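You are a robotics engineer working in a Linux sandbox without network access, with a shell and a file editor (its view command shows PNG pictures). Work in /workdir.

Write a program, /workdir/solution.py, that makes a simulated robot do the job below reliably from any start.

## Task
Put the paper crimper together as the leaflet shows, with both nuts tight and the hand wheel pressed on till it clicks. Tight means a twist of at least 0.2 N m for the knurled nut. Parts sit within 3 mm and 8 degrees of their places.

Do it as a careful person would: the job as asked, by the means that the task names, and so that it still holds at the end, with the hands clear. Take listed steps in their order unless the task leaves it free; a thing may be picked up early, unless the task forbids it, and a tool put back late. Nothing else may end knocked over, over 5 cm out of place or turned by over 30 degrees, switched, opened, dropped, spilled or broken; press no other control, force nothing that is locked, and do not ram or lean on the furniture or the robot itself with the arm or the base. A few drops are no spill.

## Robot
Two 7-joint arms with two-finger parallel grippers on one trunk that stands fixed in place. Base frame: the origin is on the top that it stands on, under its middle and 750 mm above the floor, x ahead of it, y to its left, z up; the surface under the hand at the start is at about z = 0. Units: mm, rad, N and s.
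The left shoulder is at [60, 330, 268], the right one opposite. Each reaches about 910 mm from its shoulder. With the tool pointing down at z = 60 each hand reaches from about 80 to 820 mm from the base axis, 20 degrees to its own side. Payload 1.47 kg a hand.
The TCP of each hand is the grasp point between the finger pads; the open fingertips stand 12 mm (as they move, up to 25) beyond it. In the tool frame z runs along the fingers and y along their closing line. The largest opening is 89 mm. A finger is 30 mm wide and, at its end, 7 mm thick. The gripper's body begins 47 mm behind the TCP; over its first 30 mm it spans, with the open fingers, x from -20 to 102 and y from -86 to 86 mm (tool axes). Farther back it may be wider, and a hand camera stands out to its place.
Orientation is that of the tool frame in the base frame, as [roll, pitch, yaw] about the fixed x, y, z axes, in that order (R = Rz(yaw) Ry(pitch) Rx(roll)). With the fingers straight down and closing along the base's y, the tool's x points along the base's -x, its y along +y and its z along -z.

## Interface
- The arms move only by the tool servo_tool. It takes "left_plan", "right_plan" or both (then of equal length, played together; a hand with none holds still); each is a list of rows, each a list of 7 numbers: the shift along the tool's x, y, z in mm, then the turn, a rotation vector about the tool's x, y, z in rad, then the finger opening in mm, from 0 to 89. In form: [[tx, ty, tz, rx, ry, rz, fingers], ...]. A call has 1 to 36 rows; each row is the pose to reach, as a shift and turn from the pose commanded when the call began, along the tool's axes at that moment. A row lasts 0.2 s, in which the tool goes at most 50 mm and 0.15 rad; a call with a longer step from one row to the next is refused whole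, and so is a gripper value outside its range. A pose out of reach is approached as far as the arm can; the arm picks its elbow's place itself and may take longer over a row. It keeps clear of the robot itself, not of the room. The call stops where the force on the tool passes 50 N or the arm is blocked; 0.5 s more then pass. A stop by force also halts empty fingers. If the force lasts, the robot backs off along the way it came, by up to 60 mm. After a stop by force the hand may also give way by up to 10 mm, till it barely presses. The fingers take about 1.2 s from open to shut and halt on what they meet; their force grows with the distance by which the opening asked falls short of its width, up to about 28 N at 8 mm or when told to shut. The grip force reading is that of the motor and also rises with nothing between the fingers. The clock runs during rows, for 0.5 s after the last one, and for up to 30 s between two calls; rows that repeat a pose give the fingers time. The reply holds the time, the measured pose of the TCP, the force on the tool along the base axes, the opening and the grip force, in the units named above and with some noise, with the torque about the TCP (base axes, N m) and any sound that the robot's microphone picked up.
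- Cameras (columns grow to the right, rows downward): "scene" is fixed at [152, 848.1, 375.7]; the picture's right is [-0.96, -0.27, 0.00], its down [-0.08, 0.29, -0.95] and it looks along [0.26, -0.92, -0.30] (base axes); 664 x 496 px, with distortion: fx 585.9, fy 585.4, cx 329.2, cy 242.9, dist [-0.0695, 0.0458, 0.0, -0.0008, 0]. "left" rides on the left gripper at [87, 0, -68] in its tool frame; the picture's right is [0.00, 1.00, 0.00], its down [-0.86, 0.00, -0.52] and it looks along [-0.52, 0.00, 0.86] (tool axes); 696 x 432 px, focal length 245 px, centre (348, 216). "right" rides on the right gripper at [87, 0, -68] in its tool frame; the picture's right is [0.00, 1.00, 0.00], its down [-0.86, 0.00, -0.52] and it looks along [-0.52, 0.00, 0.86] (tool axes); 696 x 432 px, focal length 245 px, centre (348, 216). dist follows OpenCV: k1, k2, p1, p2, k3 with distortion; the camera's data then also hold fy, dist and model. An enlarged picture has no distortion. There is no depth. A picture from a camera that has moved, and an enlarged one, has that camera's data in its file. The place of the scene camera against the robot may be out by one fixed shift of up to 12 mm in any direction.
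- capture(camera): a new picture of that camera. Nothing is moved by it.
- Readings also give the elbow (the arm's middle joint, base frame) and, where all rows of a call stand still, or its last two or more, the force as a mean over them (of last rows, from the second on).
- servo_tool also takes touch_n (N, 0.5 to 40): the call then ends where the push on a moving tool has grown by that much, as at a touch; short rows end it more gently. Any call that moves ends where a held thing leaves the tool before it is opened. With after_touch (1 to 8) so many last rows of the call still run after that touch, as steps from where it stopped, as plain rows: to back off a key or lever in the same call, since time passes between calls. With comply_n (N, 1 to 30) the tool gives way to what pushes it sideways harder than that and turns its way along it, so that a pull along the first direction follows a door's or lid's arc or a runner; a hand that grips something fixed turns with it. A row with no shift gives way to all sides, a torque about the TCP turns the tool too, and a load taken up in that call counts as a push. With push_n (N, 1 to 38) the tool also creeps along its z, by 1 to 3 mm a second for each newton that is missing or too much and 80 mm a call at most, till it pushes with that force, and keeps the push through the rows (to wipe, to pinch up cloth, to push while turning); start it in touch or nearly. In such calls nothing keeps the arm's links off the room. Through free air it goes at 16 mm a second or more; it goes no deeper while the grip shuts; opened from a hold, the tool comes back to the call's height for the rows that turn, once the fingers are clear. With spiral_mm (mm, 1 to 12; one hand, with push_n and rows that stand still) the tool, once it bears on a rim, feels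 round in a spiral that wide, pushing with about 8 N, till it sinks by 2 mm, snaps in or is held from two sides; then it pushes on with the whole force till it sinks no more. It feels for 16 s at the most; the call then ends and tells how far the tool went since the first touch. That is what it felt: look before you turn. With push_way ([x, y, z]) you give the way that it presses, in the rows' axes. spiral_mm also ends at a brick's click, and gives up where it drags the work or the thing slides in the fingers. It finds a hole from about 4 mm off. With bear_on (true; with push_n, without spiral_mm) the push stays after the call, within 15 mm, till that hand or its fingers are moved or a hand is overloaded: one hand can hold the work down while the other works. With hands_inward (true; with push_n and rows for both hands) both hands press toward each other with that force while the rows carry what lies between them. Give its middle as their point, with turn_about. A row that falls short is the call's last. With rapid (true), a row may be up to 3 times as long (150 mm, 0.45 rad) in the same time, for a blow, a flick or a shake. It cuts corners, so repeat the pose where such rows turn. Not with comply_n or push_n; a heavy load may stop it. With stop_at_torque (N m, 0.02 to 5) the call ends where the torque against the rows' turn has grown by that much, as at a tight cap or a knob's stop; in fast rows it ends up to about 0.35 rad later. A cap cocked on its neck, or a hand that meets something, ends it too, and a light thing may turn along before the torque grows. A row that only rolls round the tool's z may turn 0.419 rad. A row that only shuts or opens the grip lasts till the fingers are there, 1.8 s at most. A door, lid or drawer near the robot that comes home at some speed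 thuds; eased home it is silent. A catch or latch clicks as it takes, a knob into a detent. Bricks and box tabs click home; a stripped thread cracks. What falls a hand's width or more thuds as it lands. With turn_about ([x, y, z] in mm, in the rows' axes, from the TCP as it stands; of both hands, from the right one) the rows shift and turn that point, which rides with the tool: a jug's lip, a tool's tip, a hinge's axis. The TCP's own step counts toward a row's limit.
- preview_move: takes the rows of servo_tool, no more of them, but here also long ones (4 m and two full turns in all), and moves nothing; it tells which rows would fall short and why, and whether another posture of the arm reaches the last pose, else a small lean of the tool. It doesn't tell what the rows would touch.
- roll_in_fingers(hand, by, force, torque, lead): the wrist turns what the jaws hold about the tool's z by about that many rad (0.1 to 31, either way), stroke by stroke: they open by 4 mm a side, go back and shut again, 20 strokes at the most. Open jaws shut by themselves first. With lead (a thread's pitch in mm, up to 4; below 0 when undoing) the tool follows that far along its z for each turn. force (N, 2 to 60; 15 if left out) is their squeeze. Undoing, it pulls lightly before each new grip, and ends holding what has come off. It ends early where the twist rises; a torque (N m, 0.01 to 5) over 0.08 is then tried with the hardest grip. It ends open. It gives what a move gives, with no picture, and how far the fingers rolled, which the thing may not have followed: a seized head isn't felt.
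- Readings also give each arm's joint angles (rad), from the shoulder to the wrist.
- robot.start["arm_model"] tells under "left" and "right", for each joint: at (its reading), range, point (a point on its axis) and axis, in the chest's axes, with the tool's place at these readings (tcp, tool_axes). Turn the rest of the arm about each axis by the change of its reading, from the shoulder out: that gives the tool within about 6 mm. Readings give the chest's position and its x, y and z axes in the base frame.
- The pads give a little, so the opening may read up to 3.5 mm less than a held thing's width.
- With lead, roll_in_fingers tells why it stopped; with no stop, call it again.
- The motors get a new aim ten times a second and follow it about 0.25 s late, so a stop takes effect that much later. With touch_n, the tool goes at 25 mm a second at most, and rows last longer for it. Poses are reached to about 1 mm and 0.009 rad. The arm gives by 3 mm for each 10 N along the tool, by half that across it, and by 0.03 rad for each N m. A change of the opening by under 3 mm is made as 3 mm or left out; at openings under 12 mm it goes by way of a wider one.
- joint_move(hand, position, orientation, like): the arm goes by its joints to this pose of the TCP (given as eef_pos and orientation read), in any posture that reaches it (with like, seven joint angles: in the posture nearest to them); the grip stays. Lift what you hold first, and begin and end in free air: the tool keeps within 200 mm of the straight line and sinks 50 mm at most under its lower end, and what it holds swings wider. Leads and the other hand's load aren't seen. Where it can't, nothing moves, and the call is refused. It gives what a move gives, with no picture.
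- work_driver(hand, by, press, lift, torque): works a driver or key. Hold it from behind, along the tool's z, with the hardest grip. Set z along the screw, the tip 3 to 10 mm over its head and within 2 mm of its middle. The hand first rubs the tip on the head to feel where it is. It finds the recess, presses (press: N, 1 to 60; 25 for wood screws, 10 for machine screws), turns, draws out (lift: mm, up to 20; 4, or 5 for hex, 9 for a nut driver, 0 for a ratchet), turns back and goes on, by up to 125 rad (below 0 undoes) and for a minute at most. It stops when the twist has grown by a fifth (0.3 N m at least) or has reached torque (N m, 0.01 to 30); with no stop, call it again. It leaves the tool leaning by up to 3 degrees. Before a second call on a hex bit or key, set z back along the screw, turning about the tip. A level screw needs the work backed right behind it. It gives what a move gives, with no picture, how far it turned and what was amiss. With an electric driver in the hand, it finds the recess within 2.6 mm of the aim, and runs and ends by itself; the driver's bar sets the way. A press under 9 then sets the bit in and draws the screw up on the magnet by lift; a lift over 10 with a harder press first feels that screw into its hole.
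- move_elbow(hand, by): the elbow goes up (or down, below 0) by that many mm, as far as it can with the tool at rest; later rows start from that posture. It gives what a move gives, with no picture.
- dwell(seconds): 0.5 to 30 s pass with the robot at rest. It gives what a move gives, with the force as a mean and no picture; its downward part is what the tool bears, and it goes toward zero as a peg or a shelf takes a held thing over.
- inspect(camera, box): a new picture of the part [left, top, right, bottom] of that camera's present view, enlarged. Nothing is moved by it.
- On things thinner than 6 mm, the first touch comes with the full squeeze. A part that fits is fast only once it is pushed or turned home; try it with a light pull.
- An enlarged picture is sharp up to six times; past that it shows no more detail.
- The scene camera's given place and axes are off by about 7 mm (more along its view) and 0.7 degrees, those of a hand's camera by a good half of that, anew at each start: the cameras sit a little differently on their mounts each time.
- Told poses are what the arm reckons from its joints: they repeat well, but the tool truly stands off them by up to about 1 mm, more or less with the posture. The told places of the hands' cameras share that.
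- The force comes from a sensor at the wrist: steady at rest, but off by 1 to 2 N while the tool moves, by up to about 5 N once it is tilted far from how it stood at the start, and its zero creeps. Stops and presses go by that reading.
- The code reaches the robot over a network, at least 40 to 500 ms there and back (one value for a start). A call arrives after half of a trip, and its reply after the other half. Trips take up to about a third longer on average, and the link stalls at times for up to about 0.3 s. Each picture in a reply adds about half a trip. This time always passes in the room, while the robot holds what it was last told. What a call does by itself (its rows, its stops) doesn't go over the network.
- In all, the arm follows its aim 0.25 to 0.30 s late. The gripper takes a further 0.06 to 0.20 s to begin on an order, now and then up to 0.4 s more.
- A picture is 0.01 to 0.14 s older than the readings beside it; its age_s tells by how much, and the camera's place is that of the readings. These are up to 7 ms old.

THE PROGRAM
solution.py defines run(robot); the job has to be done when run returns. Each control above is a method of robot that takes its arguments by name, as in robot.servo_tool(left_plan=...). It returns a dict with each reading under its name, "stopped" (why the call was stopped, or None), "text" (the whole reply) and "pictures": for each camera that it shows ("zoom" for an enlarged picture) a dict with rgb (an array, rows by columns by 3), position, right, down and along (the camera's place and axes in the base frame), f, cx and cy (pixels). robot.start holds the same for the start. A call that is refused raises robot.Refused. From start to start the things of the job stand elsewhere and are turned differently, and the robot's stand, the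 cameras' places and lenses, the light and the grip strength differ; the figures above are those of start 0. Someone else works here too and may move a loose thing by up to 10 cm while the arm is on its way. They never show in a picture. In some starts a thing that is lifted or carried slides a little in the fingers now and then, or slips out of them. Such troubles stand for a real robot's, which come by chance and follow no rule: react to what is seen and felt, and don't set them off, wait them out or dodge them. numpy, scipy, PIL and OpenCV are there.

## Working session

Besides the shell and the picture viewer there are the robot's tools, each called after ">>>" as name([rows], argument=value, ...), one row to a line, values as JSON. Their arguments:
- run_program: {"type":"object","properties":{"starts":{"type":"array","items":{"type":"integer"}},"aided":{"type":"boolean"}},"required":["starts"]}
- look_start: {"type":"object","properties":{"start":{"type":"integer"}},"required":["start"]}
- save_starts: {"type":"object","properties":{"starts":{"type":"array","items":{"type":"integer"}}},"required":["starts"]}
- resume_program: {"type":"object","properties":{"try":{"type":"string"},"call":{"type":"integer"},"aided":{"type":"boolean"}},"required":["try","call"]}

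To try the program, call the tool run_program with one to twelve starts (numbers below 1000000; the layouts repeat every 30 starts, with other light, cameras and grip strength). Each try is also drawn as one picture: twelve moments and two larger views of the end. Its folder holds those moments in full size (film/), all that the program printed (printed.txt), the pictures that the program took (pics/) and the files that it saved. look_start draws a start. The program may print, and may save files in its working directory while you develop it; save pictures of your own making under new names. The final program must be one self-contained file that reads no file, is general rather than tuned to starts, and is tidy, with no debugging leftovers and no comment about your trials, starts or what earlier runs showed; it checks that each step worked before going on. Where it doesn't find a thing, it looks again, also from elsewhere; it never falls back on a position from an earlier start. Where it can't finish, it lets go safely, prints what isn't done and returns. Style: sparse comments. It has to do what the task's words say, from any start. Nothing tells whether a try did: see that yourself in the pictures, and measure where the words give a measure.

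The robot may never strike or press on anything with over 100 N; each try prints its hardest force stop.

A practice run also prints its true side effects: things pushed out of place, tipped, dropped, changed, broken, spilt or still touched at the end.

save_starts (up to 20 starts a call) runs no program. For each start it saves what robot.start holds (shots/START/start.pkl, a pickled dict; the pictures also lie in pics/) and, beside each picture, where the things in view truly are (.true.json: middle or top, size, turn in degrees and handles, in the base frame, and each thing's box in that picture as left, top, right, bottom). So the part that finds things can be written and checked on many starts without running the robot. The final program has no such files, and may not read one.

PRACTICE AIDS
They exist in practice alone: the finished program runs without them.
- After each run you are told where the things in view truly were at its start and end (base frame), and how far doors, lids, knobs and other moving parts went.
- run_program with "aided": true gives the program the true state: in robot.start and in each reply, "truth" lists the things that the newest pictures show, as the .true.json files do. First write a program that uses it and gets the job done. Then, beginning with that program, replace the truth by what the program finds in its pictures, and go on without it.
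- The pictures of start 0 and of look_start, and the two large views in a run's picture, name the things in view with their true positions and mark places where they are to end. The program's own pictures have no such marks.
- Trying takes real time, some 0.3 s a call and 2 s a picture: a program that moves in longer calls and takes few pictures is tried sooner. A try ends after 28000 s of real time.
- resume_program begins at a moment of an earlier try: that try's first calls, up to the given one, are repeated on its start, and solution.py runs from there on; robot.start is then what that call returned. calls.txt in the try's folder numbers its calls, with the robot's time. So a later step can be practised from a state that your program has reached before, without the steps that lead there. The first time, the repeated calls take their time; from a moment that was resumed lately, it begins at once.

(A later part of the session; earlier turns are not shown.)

>>> run_program(starts=[60,63,64,70,61,65,66,71,73,77,78,80])

```text
start 60: the program ran to its end; ended at 1910 s after 992 calls; force stops 0; side effects: crimp wheel is still touched; picture: runs/030_start60/film.png
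truly, at the start (base frame, mm): crimper frame middle [259.0, -33.0, 70.0], turned -172.0 degrees; bearing block middle [284.0, -110.0, 13.0], turned -12.0 degrees; pressure block middle [285.0, -253.0, 22.0], turned -172.0 degrees; bearing block middle [303.0, -317.0, 22.0], turned -120.0 degrees; pressure block middle [214.0, -420.0, 22.0], turned -132.0 degrees; drive roller middle [193.0, 291.0, 23.0], turned 178.0 degrees; top roller middle [283.0, 299.0, 23.0], turned 178.0 degrees; bridge plate middle [188.0, -277.0, 23.0], turned -97.0 degrees; knurled nut middle [417.0, -299.0, 10.0], turned -124.0 degrees; knurled nut middle [326.0, -225.0, 19.0], turned -115.0 degrees; hand wheel middle [315.0, 158.0, 22.0], turned 60.0 degrees; glue nozzle middle [480.0, -345.0, 169.0], turned to 120.0 degrees (shut 0.0, open 120.0); glue bottle collar middle [480.0, -345.0, 150.0], turned -128.0 degrees; glue bottle middle [480.0, -345.0, 78.0], turned -128.0 degrees; wide three-petal cone middle [432.0, 96.0, 18.0], its own corners [[397.0, 130.0, 16.0], [405.0, 57.0, 9.0], [423.0, 57.0, 30.0], [458.0, 102.0, 3.0]], 49% lying open; narrow three-petal cone middle [429.0, 14.0, 27.0], its own corners [[403.0, 43.0, 2.0], [417.0, -24.0, 2.0], [454.0, -14.0, 2.0], [460.0, 41.0, 1.0]], 67% lying open
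truly, at the end (base frame, mm): crimper frame middle [258.0, -33.0, 70.0], turned -172.0 degrees; bearing block middle [208.0, -41.0, 27.0], turned -172.0 degrees; pressure block middle [309.0, -26.0, 97.0], turned -172.0 degrees; bearing block middle [308.0, -26.0, 27.0], turned -172.0 degrees; drive roller middle [268.0, -32.0, 48.0], turned 99.0 degrees; top roller middle [258.0, -33.0, 76.0], turned 98.0 degrees; bridge plate middle [258.0, -34.0, 125.0], turned 8.0 degrees; knurled nut middle [305.0, -9.0, 130.0], turned -163.0 degrees; knurled nut middle [211.0, -58.0, 130.0], turned -135.0 degrees; hand wheel middle [344.0, 695.0, 354.0], turned 22.0 degrees; rose bouquet middle [427.0, -811.0, 145.0], turned -90.0 degrees; bird house ornament middle [509.0, -607.0, 138.0], turned -144.0 degrees; sixty second key middle [207.0, -589.0, 99.0], slid to -0.0 (shut 0.0, open 2.0); thirty second key middle [207.0, -559.0, 99.0], slid to -0.0 (shut 0.0, open 2.0); faceted vase middle [428.0, -812.0, 86.0], turned -90.0 degrees; oval sign middle [500.0, -595.0, 91.0], turned -144.0 degrees
truly, parts that move: glue nozzle turns from 0 (shut) to 120 (open) degrees: 120 at the start, 120 to 120 on the way, 120 at the end; sixty second key slides from 0 (shut) to 2 (open) mm: -0 at the start, -0 to -0 on the way, -0 at the end; thirty second key slides from 0 (shut) to 2 (open) mm: -0 at the start, -0 to -0 on the way, -0 at the end
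nut: it slipped out of the fingers
hand wheel: it did not click
hand wheel: it did not click
hand wheel: it did not click
hand wheel: it slipped out of the fingers
hand wheel: it slipped out of the fingers
hand wheel: it did not click
hand wheel: it did not click
hand wheel: it slipped out of the fingers
hand wheel: it did not click
hand wheel: something lies where it was to go
Stopped: the hand wheel could not be fitted. Not fitted: hand wheel
something lies where it was to go
something lies where it was to go
something lies where it was to go
something lies where it was to go

start 63: the program ran to its end; ended at 1362 s after 645 calls; force stops 0; side effects: none; picture: runs/030_start63/film.png
truly, at the start (base frame, mm): crimper frame middle [280.0, 13.0, 70.0], turned 103.0 degrees; bearing block middle [352.0, -169.0, 22.0], turned -166.0 degrees; pressure block middle [195.0, -364.0, 22.0], turned 24.0 degrees; bearing block middle [360.0, -391.0, 22.0], turned -48.0 degrees; pressure block middle [261.0, -421.0, 22.0], turned -7.0 degrees; drive roller middle [212.0, 323.0, 23.0], turned -177.0 degrees; top roller middle [301.0, 338.0, 23.0], turned -177.0 degrees; bridge plate middle [190.0, -259.0, 23.0], turned -89.0 degrees; knurled nut middle [349.0, -231.0, 19.0], turned 30.0 degrees; knurled nut middle [360.0, -280.0, 19.0], turned -15.0 degrees; hand wheel middle [348.0, 221.0, 22.0], turned -25.0 degrees; glue nozzle middle [480.0, -345.0, 169.0], turned to 120.0 degrees (shut 0.0, open 120.0); glue bottle collar middle [480.0, -345.0, 150.0], turned -128.0 degrees; glue bottle middle [480.0, -345.0, 78.0], turned -128.0 degrees; wide three-petal cone middle [432.0, 96.0, 18.0], its own corners [[397.0, 130.0, 16.0], [405.0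, 57.0, 9.0], [423.0, 57.0, 30.0], [458.0, 102.0, 3.0]], 49% lying open; narrow three-petal cone middle [429.0, 14.0, 27.0], its own corners [[403.0, 43.0, 2.0], [417.0, -24.0, 2.0], [454.0, -14.0, 2.0], [460.0, 41.0, 1.0]], 67% lying open
truly, at the end (base frame, mm): crimper frame middle [278.0, 20.0, 70.0], turned 103.0 degrees; bearing block middle [267.0, 70.0, 27.0], turned -77.0 degrees; pressure block middle [290.0, -29.0, 97.0], turned 103.0 degrees; bearing block middle [289.0, -29.0, 27.0], turned -77.0 degrees; pressure block middle [267.0, 69.0, 97.0], turned -77.0 degrees; drive roller middle [281.0, 11.0, 48.0], turned 13.0 degrees; top roller middle [279.0, 21.0, 76.0], turned -167.0 degrees; bridge plate middle [278.0, 20.0, 125.0], turned -77.0 degrees; knurled nut middle [306.0, -25.0, 130.0], turned 7.0 degrees; knurled nut middle [250.0, 65.0, 130.0], turned -25.0 degrees; hand wheel middle [296.0, -54.0, 48.0], turned 13.0 degrees; rose bouquet middle [427.0, -811.0, 145.0], turned -90.0 degrees; bird house ornament middle [509.0, -607.0, 138.0], turned -144.0 degrees; sixty second key middle [207.0, -589.0, 99.0], slid to -0.0 (shut 0.0, open 2.0); thirty second key middle [207.0, -559.0, 99.0], slid to -0.0 (shut 0.0, open 2.0); small banana bunch middle [637.0, -790.0, 231.0], turned 6.0 degrees
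truly, parts that move: glue nozzle turns from 0 (shut) to 120 (open) degrees: 120 at the start, 120 to 120 on the way, 120 at the end; sixty second key slides from 0 (shut) to 2 (open) mm: -0 at the start, -0 to -0 on the way, -0 at the end; thirty second key slides from 0 (shut) to 2 (open) mm: -0 at the start, -0 to -0 on the way, -0 at the end
pressure block: it is no longer where it was
nut: the nut did not come tight
hand wheel: it is not seen on its seat
Stopped: no hand wheel lies where it can be taken. Not fitted: hand wheel

start 64: the program ran to its end; ended at 982 s after 523 calls; force stops 0; side effects: none; picture: runs/030_start64/film.png
truly, at the start (base frame, mm): crimper frame middle [315.0, 27.0, 70.0], turned -77.0 degrees; bearing block middle [381.0, -276.0, 10.0], turned -123.0 degrees; pressure block middle [294.0, -217.0, 22.0], turned 151.0 degrees; bearing block middle [183.0, -247.0, 22.0], turned -68.0 degrees; pressure block middle [344.0, -314.0, 22.0], turned 12.0 degrees; drive roller middle [204.0, 316.0, 23.0], turned -171.0 degrees; top roller middle [291.0, 340.0, 23.0], turned -171.0 degrees; bridge plate middle [343.0, -148.0, 23.0], turned -174.0 degrees; knurled nut middle [268.0, -423.0, 19.0], turned -165.0 degrees; knurled nut middle [345.0, -397.0, 19.0], turned 66.0 degrees; hand wheel middle [354.0, 231.0, 22.0], turned -31.0 degrees; glue nozzle middle [480.0, -345.0, 169.0], turned to 120.0 degrees (shut 0.0, open 120.0); glue bottle collar middle [480.0, -345.0, 150.0], turned -128.0 degrees; wide three-petal cone middle [432.0, 97.0, 18.0], its own corners [[397.0, 130.0, 16.0], [405.0, 57.0, 9.0], [423.0, 57.0, 30.0], [458.0, 103.0, 3.0]], 49% lying open; narrow three-petal cone middle [429.0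, 14.0, 27.0], its own corners [[403.0, 43.0, 2.0], [417.0, -24.0, 2.0], [454.0, -14.0, 2.0], [460.0, 41.0, 1.0]], 67% lying open; wide two-petal cone middle [496.0, -36.0, 11.0], its own corners [[466.0, -28.0, 23.0], [486.0, -63.0, 1.0], [497.0, -70.0, 15.0], [514.0, -21.0, 4.0]], 47% lying open
truly, at the end (base frame, mm): crimper frame middle [315.0, 24.0, 70.0], turned -77.0 degrees; bearing block middle [327.0, -26.0, 27.0], turned -77.0 degrees; pressure block middle [327.0, -25.0, 97.0], turned 103.0 degrees; bearing block middle [304.0, 72.0, 27.0], turned -77.0 degrees; pressure block middle [304.0, 72.0, 97.0], turned 103.0 degrees; drive roller middle [313.0, 33.0, 48.0], turned -166.0 degrees; top roller middle [316.0, 23.0, 76.0], turned -167.0 degrees; bridge plate middle [316.0, 24.0, 125.0], turned 104.0 degrees; knurled nut middle [287.0, 68.0, 130.0], turned 171.0 degrees; knurled nut middle [344.0, -21.0, 130.0], turned 50.0 degrees; hand wheel middle [297.0, 98.0, 48.0], turned -166.0 degrees; rose bouquet middle [427.0, -811.0, 145.0], turned -90.0 degrees; bird house ornament middle [509.0, -607.0, 138.0], turned -144.0 degrees; sixty second key middle [207.0, -589.0, 99.0], slid to -0.0 (shut 0.0, open 2.0); thirty second key middle [207.0, -559.0, 99.0], slid to -0.0 (shut 0.0, open 2.0); small banana bunch middle [637.0, -790.0, 231.0], turned 6.0 degrees
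truly, parts that move: glue nozzle turns from 0 (shut) to 120 (open) degrees: 120 at the start, 120 to 120 on the way, 120 at the end; thirty second key slides from 0 (shut) to 2 (open) mm: -0 at the start, -0 to -0 on the way, -0 at the end; sixty second key slides from 0 (shut) to 2 (open) mm: -0 at the start, -0 to -0 on the way, -0 at the end
The crimper is together.

start 70: the program ran to its end; ended at 942 s after 527 calls; force stops 0; side effects: none; picture: runs/030_start70/film.png
truly, at the start (base frame, mm): crimper frame middle [260.0, -27.0, 70.0], turned -96.0 degrees; bearing block middle [380.0, -309.0, 13.0], turned 72.0 degrees; pressure block middle [377.0, -206.0, 17.0], turned -77.0 degrees; bearing block middle [297.0, -226.0, 22.0], turned -93.0 degrees; pressure block middle [358.0, -333.0, 22.0], turned -128.0 degrees; drive roller middle [184.0, 315.0, 23.0], turned 179.0 degrees; top roller middle [274.0, 325.0, 23.0], turned 179.0 degrees; bridge plate middle [182.0, -207.0, 23.0], turned 143.0 degrees; knurled nut middle [308.0, -171.0, 19.0], turned -145.0 degrees; knurled nut middle [315.0, -276.0, 19.0], turned 75.0 degrees; hand wheel middle [295.0, 140.0, 22.0], turned -40.0 degrees; glue nozzle middle [480.0, -345.0, 169.0], turned to 120.0 degrees (shut 0.0, open 120.0); glue bottle collar middle [480.0, -345.0, 150.0], turned -128.0 degrees; wide three-petal cone middle [432.0, 96.0, 18.0], its own corners [[397.0, 130.0, 16.0], [405.0, 57.0, 9.0], [423.0, 57.0, 30.0], [458.0, 102.0, 3.0]], 49% lying open; narrow three-petal cone middle [429.0, 14.0, 27.0], its own corners [[403.0, 43.0, 2.0], [417.0, -24.0, 2.0], [454.0, -14.0, 2.0], [460.0, 41.0, 1.0]], 67% lying open; flattened three-petal cone middle [509.0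, 186.0, 12.0], its own corners [[501.0, 207.0, 1.0], [474.0, 158.0, 0.0], [560.0, 142.0, 5.0], [505.0, 208.0, 3.0]], 62% lying open
truly, at the end (base frame, mm): crimper frame middle [261.0, -33.0, 70.0], turned -96.0 degrees; bearing block middle [266.0, 17.0, 27.0], turned -96.0 degrees; pressure block middle [266.0, 18.0, 97.0], turned -96.0 degrees; drive roller middle [262.0, -24.0, 48.0], turned 174.0 degrees; top roller middle [261.0, -33.0, 76.0], turned 174.0 degrees; bridge plate middle [261.0, -33.0, 125.0], turned 84.0 degrees; knurled nut middle [249.0, 19.0, 130.0], turned -170.0 degrees; knurled nut middle [272.0, -84.0, 130.0], turned 42.0 degrees; hand wheel middle [270.0, 44.0, 48.0], turned 174.0 degrees; rose bouquet middle [427.0, -811.0, 145.0], turned -90.0 degrees; bird house ornament middle [509.0, -607.0, 138.0], turned -144.0 degrees; sixty second key middle [207.0, -589.0, 99.0], slid to -0.0 (shut 0.0, open 2.0); thirty second key middle [207.0, -559.0, 99.0], slid to -0.0 (shut 0.0, open 2.0); faceted vase middle [428.0, -812.0, 86.0], turned -90.0 degrees; nail lamp middle [248.0, -564.0, 50.0], turned -90.0 degrees; rose stem middle [330.0, 670.0, 2.0], turned 0.0 degrees
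truly, parts that move: glue nozzle turns from 0 (shut) to 120 (open) degrees: 120 at the start, 120 to 120 on the way, 120 at the end; sixty second key slides from 0 (shut) to 2 (open) mm: -0 at the start, -0 to -0 on the way, -0 at the end; thirty second key slides from 0 (shut) to 2 (open) mm: -0 at the start, -0 to -0 on the way, -0 at the end
The crimper is together.

start 61: the program ran to its end; ended at 956 s after 549 calls; force stops 1, the hardest at 50 N; side effects: none; picture: runs/030_start61/film.png
truly, at the start (base frame, mm): crimper frame middle [228.0, -21.0, 70.0], turned 40.0 degrees; bearing block middle [273.0, -346.0, 22.0], turned 7.0 degrees; pressure block middle [347.0, -305.0, 22.0], turned 86.0 degrees; bearing block middle [388.0, -380.0, 10.0], turned -19.0 degrees; pressure block middle [343.0, -170.0, 22.0], turned -140.0 degrees; drive roller middle [201.0, 311.0, 23.0], turned 175.0 degrees; top roller middle [291.0, 315.0, 23.0], turned 175.0 degrees; bridge plate middle [192.0, -234.0, 23.0], turned 40.0 degrees; knurled nut middle [218.0, -399.0, 19.0], turned -154.0 degrees; knurled nut middle [354.0, -426.0, 19.0], turned -178.0 degrees; hand wheel middle [298.0, 147.0, 22.0], turned 47.0 degrees; glue nozzle middle [480.0, -345.0, 169.0], turned to 120.0 degrees (shut 0.0, open 120.0); glue bottle collar middle [480.0, -345.0, 150.0], turned -128.0 degrees; glue bottle middle [480.0, -345.0, 78.0], turned -128.0 degrees; wide three-petal cone middle [432.0, 96.0, 18.0], its own corners [[397.0, 130.0, 16.0], [405.0, 57.0, 9.0], [423.0, 57.0, 30.0], [458.0, 102.0, 3.0]], 49% lying open; narrow three-petal cone middle [429.0, 14.0, 27.0], its own corners [[403.0, 43.0, 2.0], [417.0, -24.0, 2.0], [454.0, -14.0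, 2.0], [460.0, 41.0, 1.0]], 67% lying open
truly, at the end (base frame, mm): crimper frame middle [229.0, -16.0, 70.0], turned 38.0 degrees; bearing block middle [189.0, -47.0, 27.0], turned 38.0 degrees; pressure block middle [268.0, 14.0, 97.0], turned 38.0 degrees; bearing block middle [269.0, 15.0, 27.0], turned -142.0 degrees; pressure block middle [190.0, -46.0, 97.0], turned -142.0 degrees; drive roller middle [222.0, -22.0, 48.0], turned -52.0 degrees; top roller middle [229.0, -17.0, 76.0], turned 128.0 degrees; bridge plate middle [230.0, -16.0, 125.0], turned 38.0 degrees; knurled nut middle [200.0, -60.0, 130.0], turned 177.0 degrees; knurled nut middle [259.0, 28.0, 130.0], turned 164.0 degrees; hand wheel middle [169.0, -64.0, 48.0], turned 128.0 degrees; rose bouquet middle [427.0, -811.0, 145.0], turned -90.0 degrees; bird house ornament middle [509.0, -607.0, 138.0], turned -144.0 degrees; sixty second key middle [207.0, -589.0, 99.0], slid to -0.0 (shut 0.0, open 2.0); thirty second key middle [207.0, -559.0, 99.0], slid to -0.0 (shut 0.0, open 2.0); small banana bunch middle [637.0, -790.0, 231.0], turned 6.0 degrees
truly, parts that move: glue nozzle turns from 0 (shut) to 120 (open) degrees: 120 at the start, 120 to 120 on the way, 120 at the end; sixty second key slides from 0 (shut) to 2 (open) mm: -0 at the start, -0 to -0 on the way, -0 at the end; thirty second key slides from 0 (shut) to 2 (open) mm: -0 at the start, -0 to -0 on the way, -0 at the end
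bearing block: it is no longer where it was
bearing block: the right hand fell short
bearing block: the right hand fell short
The crimper is together.

start 65: the program ran to its end; ended at 1771 s after 949 calls; force stops 0; side effects: none; picture: runs/030_start65/film.png
truly, at the start (base frame, mm): crimper frame middle [260.0, -38.0, 70.0], turned -26.0 degrees; bearing block middle [309.0, -272.0, 22.0], turned 124.0 degrees; pressure block middle [199.0, -327.0, 22.0], turned -177.0 degrees; bearing block middle [391.0, -381.0, 10.0], turned -122.0 degrees; pressure block middle [280.0, -418.0, 22.0], turned 119.0 degrees; drive roller middle [208.0, 297.0, 23.0], turned -176.0 degrees; top roller middle [297.0, 315.0, 23.0], turned -176.0 degrees; bridge plate middle [240.0, -215.0, 23.0], turned -88.0 degrees; knurled nut middle [250.0, -311.0, 19.0], turned 76.0 degrees; knurled nut middle [232.0, -394.0, 19.0], turned 38.0 degrees; hand wheel middle [332.0, 184.0, 22.0], turned -109.0 degrees; rose bouquet middle [427.0, -811.0, 145.0], turned -90.0 degrees; sixty second key middle [207.0, -589.0, 99.0], slid to -0.0 (shut 0.0, open 2.0); thirty second key middle [207.0, -559.0, 99.0], slid to -0.0 (shut 0.0, open 2.0); nail lamp middle [248.0, -564.0, 50.0], turned -90.0 degrees; narrow three-petal cone middle [429.0, 14.0, 27.0], its own corners [[403.0, 43.0, 2.0], [417.0, -24.0, 2.0], [454.0, -14.0, 2.0], [460.0, 41.0, 1.0]], 67% lying open
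truly, at the end (base frame, mm): crimper frame middle [260.0, -38.0, 70.0], turned -26.0 degrees; pressure block middle [305.0, -60.0, 97.0], turned 154.0 degrees; bearing block middle [305.0, -61.0, 27.0], turned -26.0 degrees; pressure block middle [215.0, -17.0, 97.0], turned 154.0 degrees; drive roller middle [270.0, -44.0, 48.0], turned 64.0 degrees; top roller middle [260.0, -38.0, 76.0], turned -116.0 degrees; bridge plate middle [245.0, -208.0, 23.0], turned -88.0 degrees; knurled nut middle [250.0, -311.0, 19.0], turned 76.0 degrees; knurled nut middle [232.0, -394.0, 19.0], turned 38.0 degrees; hand wheel middle [332.0, 184.0, 22.0], turned -109.0 degrees; rose bouquet middle [427.0, -811.0, 145.0], turned -90.0 degrees; bird house ornament middle [509.0, -607.0, 138.0], turned -144.0 degrees; sixty second key middle [207.0, -589.0, 99.0], slid to -0.0 (shut 0.0, open 2.0); thirty second key middle [207.0, -559.0, 99.0], slid to -0.0 (shut 0.0, open 2.0); small banana bunch middle [637.0, -790.0, 231.0], turned 6.0 degrees; faceted vase middle [428.0, -812.0, 86.0], turned -90.0 degrees
truly, parts that move: sixty second key slides from 0 (shut) to 2 (open) mm: -0 at the start, -0 to -0 on the way, -0 at the end; thirty second key slides from 0 (shut) to 2 (open) mm: -0 at the start, -0 to -0 on the way, -0 at the end; glue nozzle turns from 0 (shut) to 120 (open) degrees: 120 at the start, 120 to 120 on the way, 120 at the end
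bridge plate: the frame is not where it was
bridge plate: the frame is not where it was
bridge plate: the frame is not where it was
bridge plate: the frame is not where it was
bridge plate: the frame is not where it was
bridge plate: the frame is not where it was
bridge plate: the frame is not where it was
bridge plate: the frame is not where it was
bridge plate: the frame is not where it was
bridge plate: the frame is not where it was
Stopped: the bridge plate could not be fitted. Not fitted: bridge plate, nut, nut, hand wheel

start 66: the program ran to its end; ended at 1434 s after 917 calls; force stops 0; side effects: crimp bridge is still touched; picture: runs/030_start66/film.png
truly, at the start (base frame, mm): crimper frame middle [259.0, -7.0, 70.0], turned -74.0 degrees; bearing block middle [274.0, -343.0, 22.0], turned -16.0 degrees; pressure block middle [354.0, -282.0, 22.0], turned -82.0 degrees; bearing block middle [384.0, -375.0, 10.0], turned 108.0 degrees; pressure block middle [208.0, -395.0, 22.0], turned -28.0 degrees; drive roller middle [210.0, 314.0, 23.0], turned -172.0 degrees; top roller middle [297.0, 337.0, 23.0], turned -172.0 degrees; bridge plate middle [240.0, -215.0, 23.0], turned -88.0 degrees; knurled nut middle [325.0, -420.0, 19.0], turned 50.0 degrees; knurled nut middle [188.0, -343.0, 19.0], turned 131.0 degrees; hand wheel middle [196.0, 170.0, 22.0], turned 113.0 degrees; glue nozzle middle [480.0, -345.0, 169.0], turned to 120.0 degrees (shut 0.0, open 120.0); glue bottle collar middle [480.0, -345.0, 150.0], turned -128.0 degrees; narrow three-petal cone middle [429.0, 14.0, 27.0], its own corners [[403.0, 43.0, 2.0], [417.0, -24.0, 2.0], [454.0, -14.0, 2.0], [460.0, 41.0, 1.0]], 67% lying open; wide three-petal cone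 middle [432.0, 96.0, 18.0], its own corners [[397.0, 130.0, 16.0], [405.0, 57.0, 9.0], [423.0, 57.0, 30.0], [458.0, 102.0, 3.0]], 49% lying open; wide two-petal cone middle [496.0, -36.0, 11.0], its own corners [[466.0, -28.0, 23.0], [486.0, -63.0, 1.0], [497.0, -70.0, 15.0], [514.0, -21.0, 4.0]], 47% lying open
truly, at the end (base frame, mm): crimper frame middle [259.0, -7.0, 70.0], turned -74.0 degrees; pressure block middle [273.0, -55.0, 97.0], turned -74.0 degrees; bearing block middle [273.0, -55.0, 27.0], turned -75.0 degrees; pressure block middle [246.0, 41.0, 97.0], turned -74.0 degrees; drive roller middle [262.0, -17.0, 48.0], turned 16.0 degrees; top roller middle [260.0, -6.0, 76.0], turned -164.0 degrees; bridge plate middle [341.0, -685.0, 344.0], turned 165.0 degrees; knurled nut middle [325.0, -420.0, 19.0], turned 50.0 degrees; hand wheel middle [196.0, 170.0, 22.0], turned 113.0 degrees; rose bouquet middle [427.0, -811.0, 145.0], turned -90.0 degrees; bird house ornament middle [509.0, -607.0, 138.0], turned -144.0 degrees; small banana bunch middle [637.0, -790.0, 231.0], turned 6.0 degrees; faceted vase middle [428.0, -812.0, 86.0], turned -90.0 degrees; oval sign middle [500.0, -595.0, 91.0], turned -144.0 degrees; nail lamp middle [248.0, -564.0, 50.0], turned -90.0 degrees; small paper leaf middle [308.0, 595.0, 2.0], its own corners [[299.0, 626.0, 1.0], [292.0, 586.0, 7.0], [317.0, 564.0, 0.0], [325.0, 602.0, 7.0]], 100% lying open
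truly, parts that move: glue nozzle turns from 0 (shut) to 120 (open) degrees: 120 at the start, 120 to 120 on the way, 120 at the end; sixty second key slides from 0 (shut) to 2 (open) mm: -0 at the start, -0 to -0 on the way, -0 at the end; thirty second key slides from 0 (shut) to 2 (open) mm: -0 at the start, -0 to -0 on the way, -0 at the end
bearing block: it is no longer where it was
bridge plate: the frame is not where it was
bridge plate: the frame is not where it was
bridge plate: the frame is not where it was
bridge plate: the frame is not where it was
bridge plate: the frame is not where it was
bridge plate: the frame is not where it was
bridge plate: the frame is not where it was
bridge plate: the frame is not where it was
bridge plate: the frame is not where it was
bridge plate: something lies where it was to go
Stopped: the bridge plate could not be fitted. Not fitted: bridge plate, nut, nut, hand wheel
something lies where it was to go
something lies where it was to go
something lies where it was to go
something lies where it was to go

start 71: the program ran to its end; ended at 1531 s after 829 calls; force stops 1, the hardest at 50 N; side effects: glue bottle tipped; glue bottle was pushed out of place; glue bottle/cap was dropped, not set down; picture: runs/030_start71/film.png
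truly, at the start (base frame, mm): crimper frame middle [299.0, -5.0, 70.0], turned -121.0 degrees; bearing block middle [200.0, -331.0, 22.0], turned -152.0 degrees; pressure block middle [377.0, -268.0, 18.0], turned -122.0 degrees; bearing block middle [388.0, -382.0, 10.0], turned -139.0 degrees; pressure block middle [362.0, -330.0, 22.0], turned 66.0 degrees; drive roller middle [199.0, 304.0, 23.0], turned -177.0 degrees; top roller middle [288.0, 320.0, 23.0], turned -177.0 degrees; bridge plate middle [209.0, -209.0, 23.0], turned 150.0 degrees; knurled nut middle [244.0, -341.0, 19.0], turned -97.0 degrees; knurled nut middle [308.0, -298.0, 19.0], turned -167.0 degrees; hand wheel middle [226.0, 135.0, 22.0], turned 104.0 degrees; wide three-petal cone middle [432.0, 96.0, 18.0], its own corners [[397.0, 130.0, 16.0], [405.0, 57.0, 9.0], [423.0, 57.0, 30.0], [458.0, 102.0, 3.0]], 49% lying open; narrow three-petal cone middle [429.0, 14.0, 27.0], its own corners [[403.0, 43.0, 2.0], [417.0, -24.0, 2.0], [454.0, -14.0, 2.0], [460.0, 41.0, 1.0]], 67% lying open; flattened three-petal cone middle [509.0, 186.0, 12.0], its own corners [[501.0, 207.0, 1.0], [474.0, 158.0, 0.0], [560.0, 142.0, 5.0], [505.0, 208.0, 3.0]], 62% lying open; wide two-petal cone middle [496.0, -36.0, 11.0], its own corners [[466.0, -28.0, 23.0], [486.0, -63.0, 1.0], [497.0, -70.0, 15.0], [514.0, -21.0, 4.0]], 47% lying open; glue nozzle middle [480.0, -345.0, 169.0], turned to 120.0 degrees (shut 0.0, open 120.0)
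truly, at the end (base frame, mm): crimper frame middle [299.0, -5.0, 70.0], turned -121.0 degrees; bearing block middle [325.0, 38.0, 27.0], turned -123.0 degrees; pressure block middle [273.0, -47.0, 97.0], turned -121.0 degrees; bearing block middle [274.0, -47.0, 27.0], turned -121.0 degrees; pressure block middle [325.0, 38.0, 97.0], turned 58.0 degrees; drive roller middle [293.0, -14.0, 48.0], turned -31.0 degrees; top roller middle [300.0, -4.0, 76.0], turned 149.0 degrees; bridge plate middle [299.0, -4.0, 125.0], turned -121.0 degrees; knurled nut middle [288.0, -56.0, 130.0], turned -117.0 degrees; knurled nut middle [310.0, 47.0, 130.0], turned 177.0 degrees; hand wheel middle [220.0, 141.0, 22.0], turned 104.0 degrees; rose bouquet middle [427.0, -811.0, 145.0], turned -90.0 degrees; bird house ornament middle [509.0, -607.0, 138.0], turned -144.0 degrees; sixty second key middle [207.0, -589.0, 99.0], slid to -0.0 (shut 0.0, open 2.0); thirty second key middle [207.0, -559.0, 99.0], slid to -0.0 (shut 0.0, open 2.0); small banana bunch middle [637.0, -790.0, 231.0], turned 6.0 degrees
truly, parts that move: glue nozzle turns from 0 (shut) to 120 (open) degrees: 120 at the start, 120 to 120 on the way, 120 at the end; sixty second key slides from 0 (shut) to 2 (open) mm: -0 at the start, -0 to -0 on the way, -0 at the end; thirty second key slides from 0 (shut) to 2 (open) mm: -0 at the start, -0 to -0 on the way, -0 at the end
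bearing block: something is in the fingers' way
bearing block: the right hand fell short
bearing block: the right hand fell short
pressure block: it is no longer where it was
hand wheel: the left arm finds no way there
hand wheel: the left arm finds no way there
hand wheel: the left arm finds no way there
hand wheel: the left arm finds no way there
hand wheel: the left arm finds no way there
hand wheel: the left arm finds no way there
hand wheel: the left arm finds no way there
hand wheel: the left arm finds no way there
hand wheel: the left arm finds no way there
hand wheel: the left arm finds no way there
Stopped: the hand wheel could not be fitted. Not fitted: hand wheel

start 73: the program ran to its end; ended at 1902 s after 990 calls; force stops 0; side effects: none; picture: runs/030_start73/film.png
truly, at the start (base frame, mm): crimper frame middle [215.0, -19.0, 70.0], turned 167.0 degrees; bearing block middle [391.0, -209.0, 10.0], turned 179.0 degrees; pressure block middle [210.0, -431.0, 22.0], turned 70.0 degrees; bearing block middle [248.0, -312.0, 22.0], turned -14.0 degrees; pressure block middle [354.0, -116.0, 10.0], turned -38.0 degrees; drive roller middle [201.0, 316.0, 23.0], turned -178.0 degrees; top roller middle [290.0, 330.0, 23.0], turned -178.0 degrees; bridge plate middle [190.0, -184.0, 23.0], turned 150.0 degrees; knurled nut middle [207.0, -325.0, 19.0], turned -4.0 degrees; knurled nut middle [294.0, -352.0, 19.0], turned -123.0 degrees; hand wheel middle [196.0, 170.0, 22.0], turned 40.0 degrees; glue nozzle middle [480.0, -345.0, 169.0], turned to 120.0 degrees (shut 0.0, open 120.0); glue bottle collar middle [480.0, -345.0, 150.0], turned -128.0 degrees; glue bottle middle [480.0, -345.0, 78.0], turned -128.0 degrees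; leaflet middle [668.0, 180.0, 133.0], turned -90.0 degrees; wide three-petal cone middle [432.0, 96.0, 18.0], its own corners [[397.0, 130.0, 16.0], [405.0, 57.0, 9.0], [423.0, 57.0, 30.0], [458.0, 102.0, 3.0]], 49% lying open
truly, at the end (base frame, mm): crimper frame middle [215.0, -20.0, 70.0], turned 167.0 degrees; bearing block middle [263.0, -31.0, 27.0], turned 167.0 degrees; bearing block middle [166.0, -8.0, 27.0], turned -14.0 degrees; drive roller middle [227.0, -22.0, 48.0], turned 77.0 degrees; top roller middle [216.0, -20.0, 76.0], turned -103.0 degrees; bridge plate middle [216.0, -20.0, 125.0], turned 167.0 degrees; knurled nut middle [162.0, -25.0, 130.0], turned -36.0 degrees; knurled nut middle [268.0, -14.0, 130.0], turned -141.0 degrees; hand wheel middle [52.0, 65.0, 13.0], turned 120.0 degrees; rose bouquet middle [427.0, -811.0, 145.0], turned -90.0 degrees; bird house ornament middle [509.0, -607.0, 138.0], turned -144.0 degrees; sixty second key middle [207.0, -589.0, 99.0], slid to -0.0 (shut 0.0, open 2.0); thirty second key middle [207.0, -559.0, 99.0], slid to -0.0 (shut 0.0, open 2.0); faceted vase middle [428.0, -812.0, 86.0], turned -90.0 degrees; oval sign middle [500.0, -595.0, 91.0], turned -144.0 degrees; nail lamp middle [248.0, -564.0, 50.0], turned -90.0 degrees
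truly, parts that move: glue nozzle turns from 0 (shut) to 120 (open) degrees: 120 at the start, 120 to 120 on the way, 120 at the end; sixty second key slides from 0 (shut) to 2 (open) mm: -0 at the start, -0 to -0 on the way, -0 at the end; thirty second key slides from 0 (shut) to 2 (open) mm: -0 at the start, -0 to -0 on the way, -0 at the end
bearing block: it does not go in
bearing block: it slipped out of the fingers
bearing block: it is not seen on its seat
pressure block: the pressure block can't be placed as it is held
bridge plate: the left arm finds no way there
bridge plate: the left arm finds no way there
hand wheel: it slipped out of the fingers
hand wheel: it is not seen on its seat
Stopped: no hand wheel lies where it can be taken. Not fitted: hand wheel

start 77: the program ran to its end; ended at 1029 s after 527 calls; force stops 0; side effects: none; picture: runs/030_start77/film.png
truly, at the start (base frame, mm): crimper frame middle [295.0, -21.0, 70.0], turned -156.0 degrees; bearing block middle [350.0, -341.0, 22.0], turned -96.0 degrees; pressure block middle [379.0, -400.0, 18.0], turned -118.0 degrees; bearing block middle [315.0, -287.0, 22.0], turned -52.0 degrees; pressure block middle [207.0, -396.0, 22.0], turned 49.0 degrees; drive roller middle [210.0, 308.0, 23.0], turned 172.0 degrees; top roller middle [301.0, 307.0, 23.0], turned 172.0 degrees; bridge plate middle [192.0, -217.0, 23.0], turned 19.0 degrees; knurled nut middle [287.0, -350.0, 19.0], turned 35.0 degrees; knurled nut middle [299.0, -172.0, 19.0], turned 10.0 degrees; hand wheel middle [384.0, 362.0, 14.0], turned 92.0 degrees; glue nozzle middle [480.0, -345.0, 169.0], turned to 120.0 degrees (shut 0.0, open 120.0); glue bottle collar middle [480.0, -345.0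, 150.0], turned -128.0 degrees; glue bottle middle [480.0, -345.0, 78.0], turned -128.0 degrees; parts board middle [262.0, -285.0, 5.0], turned -90.0 degrees; paper bud middle [520.0, -169.0, 4.0], its own corners [[504.0, -158.0, 5.0], [502.0, -172.0, 5.0], [535.0, -175.0, 2.0], [536.0, -171.0, 2.0]], 100% lying open
truly, at the end (base frame, mm): crimper frame middle [298.0, -22.0, 70.0], turned -155.0 degrees; bearing block middle [344.0, 0.0, 27.0], turned -155.0 degrees; pressure block middle [253.0, -43.0, 97.0], turned -155.0 degrees; bearing block middle [253.0, -43.0, 27.0], turned 26.0 degrees; pressure block middle [344.0, 0.0, 97.0], turned 25.0 degrees; drive roller middle [290.0, -26.0, 48.0], turned -65.0 degrees; top roller middle [297.0, -23.0, 76.0], turned 115.0 degrees; bridge plate middle [299.0, -22.0, 125.0], turned 25.0 degrees; knurled nut middle [260.0, -58.0, 130.0], turned 10.0 degrees; knurled nut middle [336.0, 15.0, 130.0], turned -16.0 degrees; hand wheel middle [229.0, -54.0, 48.0], turned -65.0 degrees; rose bouquet middle [427.0, -811.0, 145.0], turned -90.0 degrees; bird house ornament middle [509.0, -607.0, 138.0], turned -144.0 degrees; sixty second key middle [207.0, -589.0, 99.0], slid to -0.0 (shut 0.0, open 2.0); thirty second key middle [207.0, -559.0, 99.0], slid to -0.0 (shut 0.0, open 2.0); small banana bunch middle [637.0, -790.0, 231.0], turned 6.0 degrees
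truly, parts that move: glue nozzle turns from 0 (shut) to 120 (open) degrees: 120 at the start, 120 to 120 on the way, 120 at the end; sixty second key slides from 0 (shut) to 2 (open) mm: -0 at the start, -0 to -0 on the way, -0 at the end; thirty second key slides from 0 (shut) to 2 (open) mm: -0 at the start, -0 to -0 on the way, -0 at the end
nut: the nut did not come tight
The crimper is together.

start 78: the program ran to its end; ended at 1646 s after 1020 calls; force stops 0; side effects: none; picture: runs/030_start78/film.png
truly, at the start (base frame, mm): crimper frame middle [242.0, -22.0, 70.0], turned -92.0 degrees; bearing block middle [264.0, -116.0, 10.0], turned 164.0 degrees; pressure block middle [250.0, -205.0, 22.0], turned -94.0 degrees; bearing block middle [391.0, -420.0, 13.0], turned 60.0 degrees; pressure block middle [185.0, -157.0, 22.0], turned -160.0 degrees; drive roller middle [210.0, 304.0, 23.0], turned -177.0 degrees; top roller middle [300.0, 320.0, 23.0], turned -177.0 degrees; bridge plate middle [183.0, -347.0, 23.0], turned 100.0 degrees; knurled nut middle [295.0, -126.0, 12.0], turned -132.0 degrees; knurled nut middle [286.0, -327.0, 19.0], turned -42.0 degrees; hand wheel middle [223.0, 182.0, 22.0], turned -2.0 degrees; wide three-petal cone middle [432.0, 96.0, 18.0], its own corners [[397.0, 130.0, 16.0], [405.0, 57.0, 9.0], [423.0, 57.0, 30.0], [458.0, 102.0, 3.0]], 49% lying open; glue nozzle middle [480.0, -345.0, 169.0], turned to 120.0 degrees (shut 0.0, open 120.0); glue bottle collar middle [480.0, -345.0, 150.0], turned -128.0 degrees; flattened three-petal cone middle [509.0, 186.0, 12.0], its own corners [[501.0, 207.0, 1.0], [474.0, 158.0, 0.0], [560.0, 142.0, 5.0], [505.0, 208.0, 3.0]], 62% lying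 open; narrow three-petal cone middle [429.0, 14.0, 27.0], its own corners [[403.0, 43.0, 2.0], [417.0, -24.0, 2.0], [454.0, -14.0, 2.0], [460.0, 41.0, 1.0]], 67% lying open
truly, at the end (base frame, mm): crimper frame middle [242.0, -22.0, 70.0], turned -92.0 degrees; bearing block middle [244.0, 28.0, 27.0], turned 87.0 degrees; pressure block middle [240.0, -72.0, 97.0], turned -92.0 degrees; bearing block middle [240.0, -73.0, 27.0], turned -93.0 degrees; pressure block middle [244.0, 28.0, 97.0], turned -93.0 degrees; drive roller middle [243.0, -11.0, 48.0], turned 178.0 degrees; top roller middle [242.0, -23.0, 76.0], turned 178.0 degrees; bridge plate middle [242.0, -22.0, 125.0], turned 88.0 degrees; knurled nut middle [293.0, -122.0, 12.0], turned -141.0 degrees; knurled nut middle [257.0, -73.0, 130.0], turned -72.0 degrees; hand wheel middle [224.0, 182.0, 22.0], turned -2.0 degrees; rose bouquet middle [427.0, -811.0, 145.0], turned -90.0 degrees; bird house ornament middle [509.0, -607.0, 138.0], turned -144.0 degrees; sixty second key middle [207.0, -589.0, 99.0], slid to -0.0 (shut 0.0, open 2.0); thirty second key middle [207.0, -559.0, 99.0], slid to -0.0 (shut 0.0, open 2.0); small banana bunch middle [637.0, -790.0, 231.0], turned 6.0 degrees
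truly, parts that move: glue nozzle turns from 0 (shut) to 120 (open) degrees: 120 at the start, 120 to 120 on the way, 120 at the end; sixty second key slides from 0 (shut) to 2 (open) mm: -0 at the start, -0 to -0 on the way, -0 at the end; thirty second key slides from 0 (shut) to 2 (open) mm: -0 at the start, -0 to -0 on the way, -0 at the end
bearing block: the fingers did not close on it
bridge plate: it slipped out of the fingers
nut: the frame is not where it was
nut: the frame is not where it was
nut: the frame is not where it was
nut: the frame is not where it was
Stopped: no nut lies where it can be taken. Not fitted: nut, hand wheel

start 80: the program ran to its end; ended at 1328 s after 841 calls; force stops 0; side effects: none; picture: runs/030_start80/film.png
truly, at the start (base frame, mm): crimper frame middle [219.0, -27.0, 70.0], turned 55.0 degrees; bearing block middle [230.0, -323.0, 22.0], turned 111.0 degrees; pressure block middle [361.0, -279.0, 22.0], turned -18.0 degrees; bearing block middle [281.0, -310.0, 22.0], turned -153.0 degrees; pressure block middle [242.0, -431.0, 22.0], turned 119.0 degrees; drive roller middle [204.0, 314.0, 23.0], turned 178.0 degrees; top roller middle [294.0, 321.0, 23.0], turned 178.0 degrees; bridge plate middle [240.0, -215.0, 23.0], turned -88.0 degrees; knurled nut middle [181.0, -292.0, 19.0], turned -116.0 degrees; knurled nut middle [383.0, -152.0, 13.0], turned -75.0 degrees; hand wheel middle [273.0, 121.0, 14.0], turned -48.0 degrees; glue nozzle middle [480.0, -345.0, 169.0], turned to 120.0 degrees (shut 0.0, open 120.0); glue bottle collar middle [480.0, -345.0, 150.0], turned -128.0 degrees; glue bottle middle [480.0, -345.0, 78.0], turned -128.0 degrees; wide two-petal cone middle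 [496.0, -36.0, 11.0], its own corners [[466.0, -28.0, 23.0], [486.0, -63.0, 1.0], [497.0, -70.0, 15.0], [514.0, -21.0, 4.0]], 47% lying open; narrow three-petal cone middle [429.0, 14.0, 27.0], its own corners [[403.0, 43.0, 2.0], [417.0, -24.0, 2.0], [454.0, -14.0, 2.0], [460.0, 41.0, 1.0]], 67% lying open
truly, at the end (base frame, mm): crimper frame middle [219.0, -27.0, 70.0], turned 55.0 degrees; bearing block middle [190.0, -68.0, 27.0], turned 55.0 degrees; pressure block middle [361.0, -279.0, 22.0], turned -18.0 degrees; bearing block middle [248.0, 14.0, 27.0], turned -126.0 degrees; pressure block middle [242.0, -431.0, 22.0], turned 119.0 degrees; drive roller middle [228.0, -15.0, 52.0], turned 125.0 degrees; top roller middle [317.0, 232.0, 23.0], turned -2.0 degrees; bridge plate middle [240.0, -215.0, 23.0], turned -88.0 degrees; knurled nut middle [181.0, -292.0, 19.0], turned -116.0 degrees; knurled nut middle [383.0, -152.0, 13.0], turned -75.0 degrees; hand wheel middle [273.0, 121.0, 14.0], turned -48.0 degrees; rose bouquet middle [427.0, -811.0, 145.0], turned -90.0 degrees; bird house ornament middle [509.0, -607.0, 138.0], turned -144.0 degrees; sixty second key middle [207.0, -589.0, 99.0], slid to -0.0 (shut 0.0, open 2.0); thirty second key middle [207.0, -559.0, 99.0], slid to -0.0 (shut 0.0, open 2.0); small banana bunch middle [637.0, -790.0, 231.0], turned 6.0 degrees
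truly, parts that move: glue nozzle turns from 0 (shut) to 120 (open) degrees: 120 at the start, 120 to 120 on the way, 120 at the end; sixty second key slides from 0 (shut) to 2 (open) mm: -0 at the start, -0 to -0 on the way, -0 at the end; thirty second key slides from 0 (shut) to 2 (open) mm: -0 at the start, -0 to -0 on the way, -0 at the end
top roller: it does not go in
top roller: it does not go in
top roller: it does not go in
top roller: it does not go in
top roller: it does not go in
top roller: it does not go in
top roller: something lies where it was to go
top roller: it does not go in
top roller: it does not go in
top roller: it does not go in
Stopped: the top roller could not be fitted. Not fitted: top roller, pressure block, pressure block, bridge plate, nut, nut, hand wheel
```

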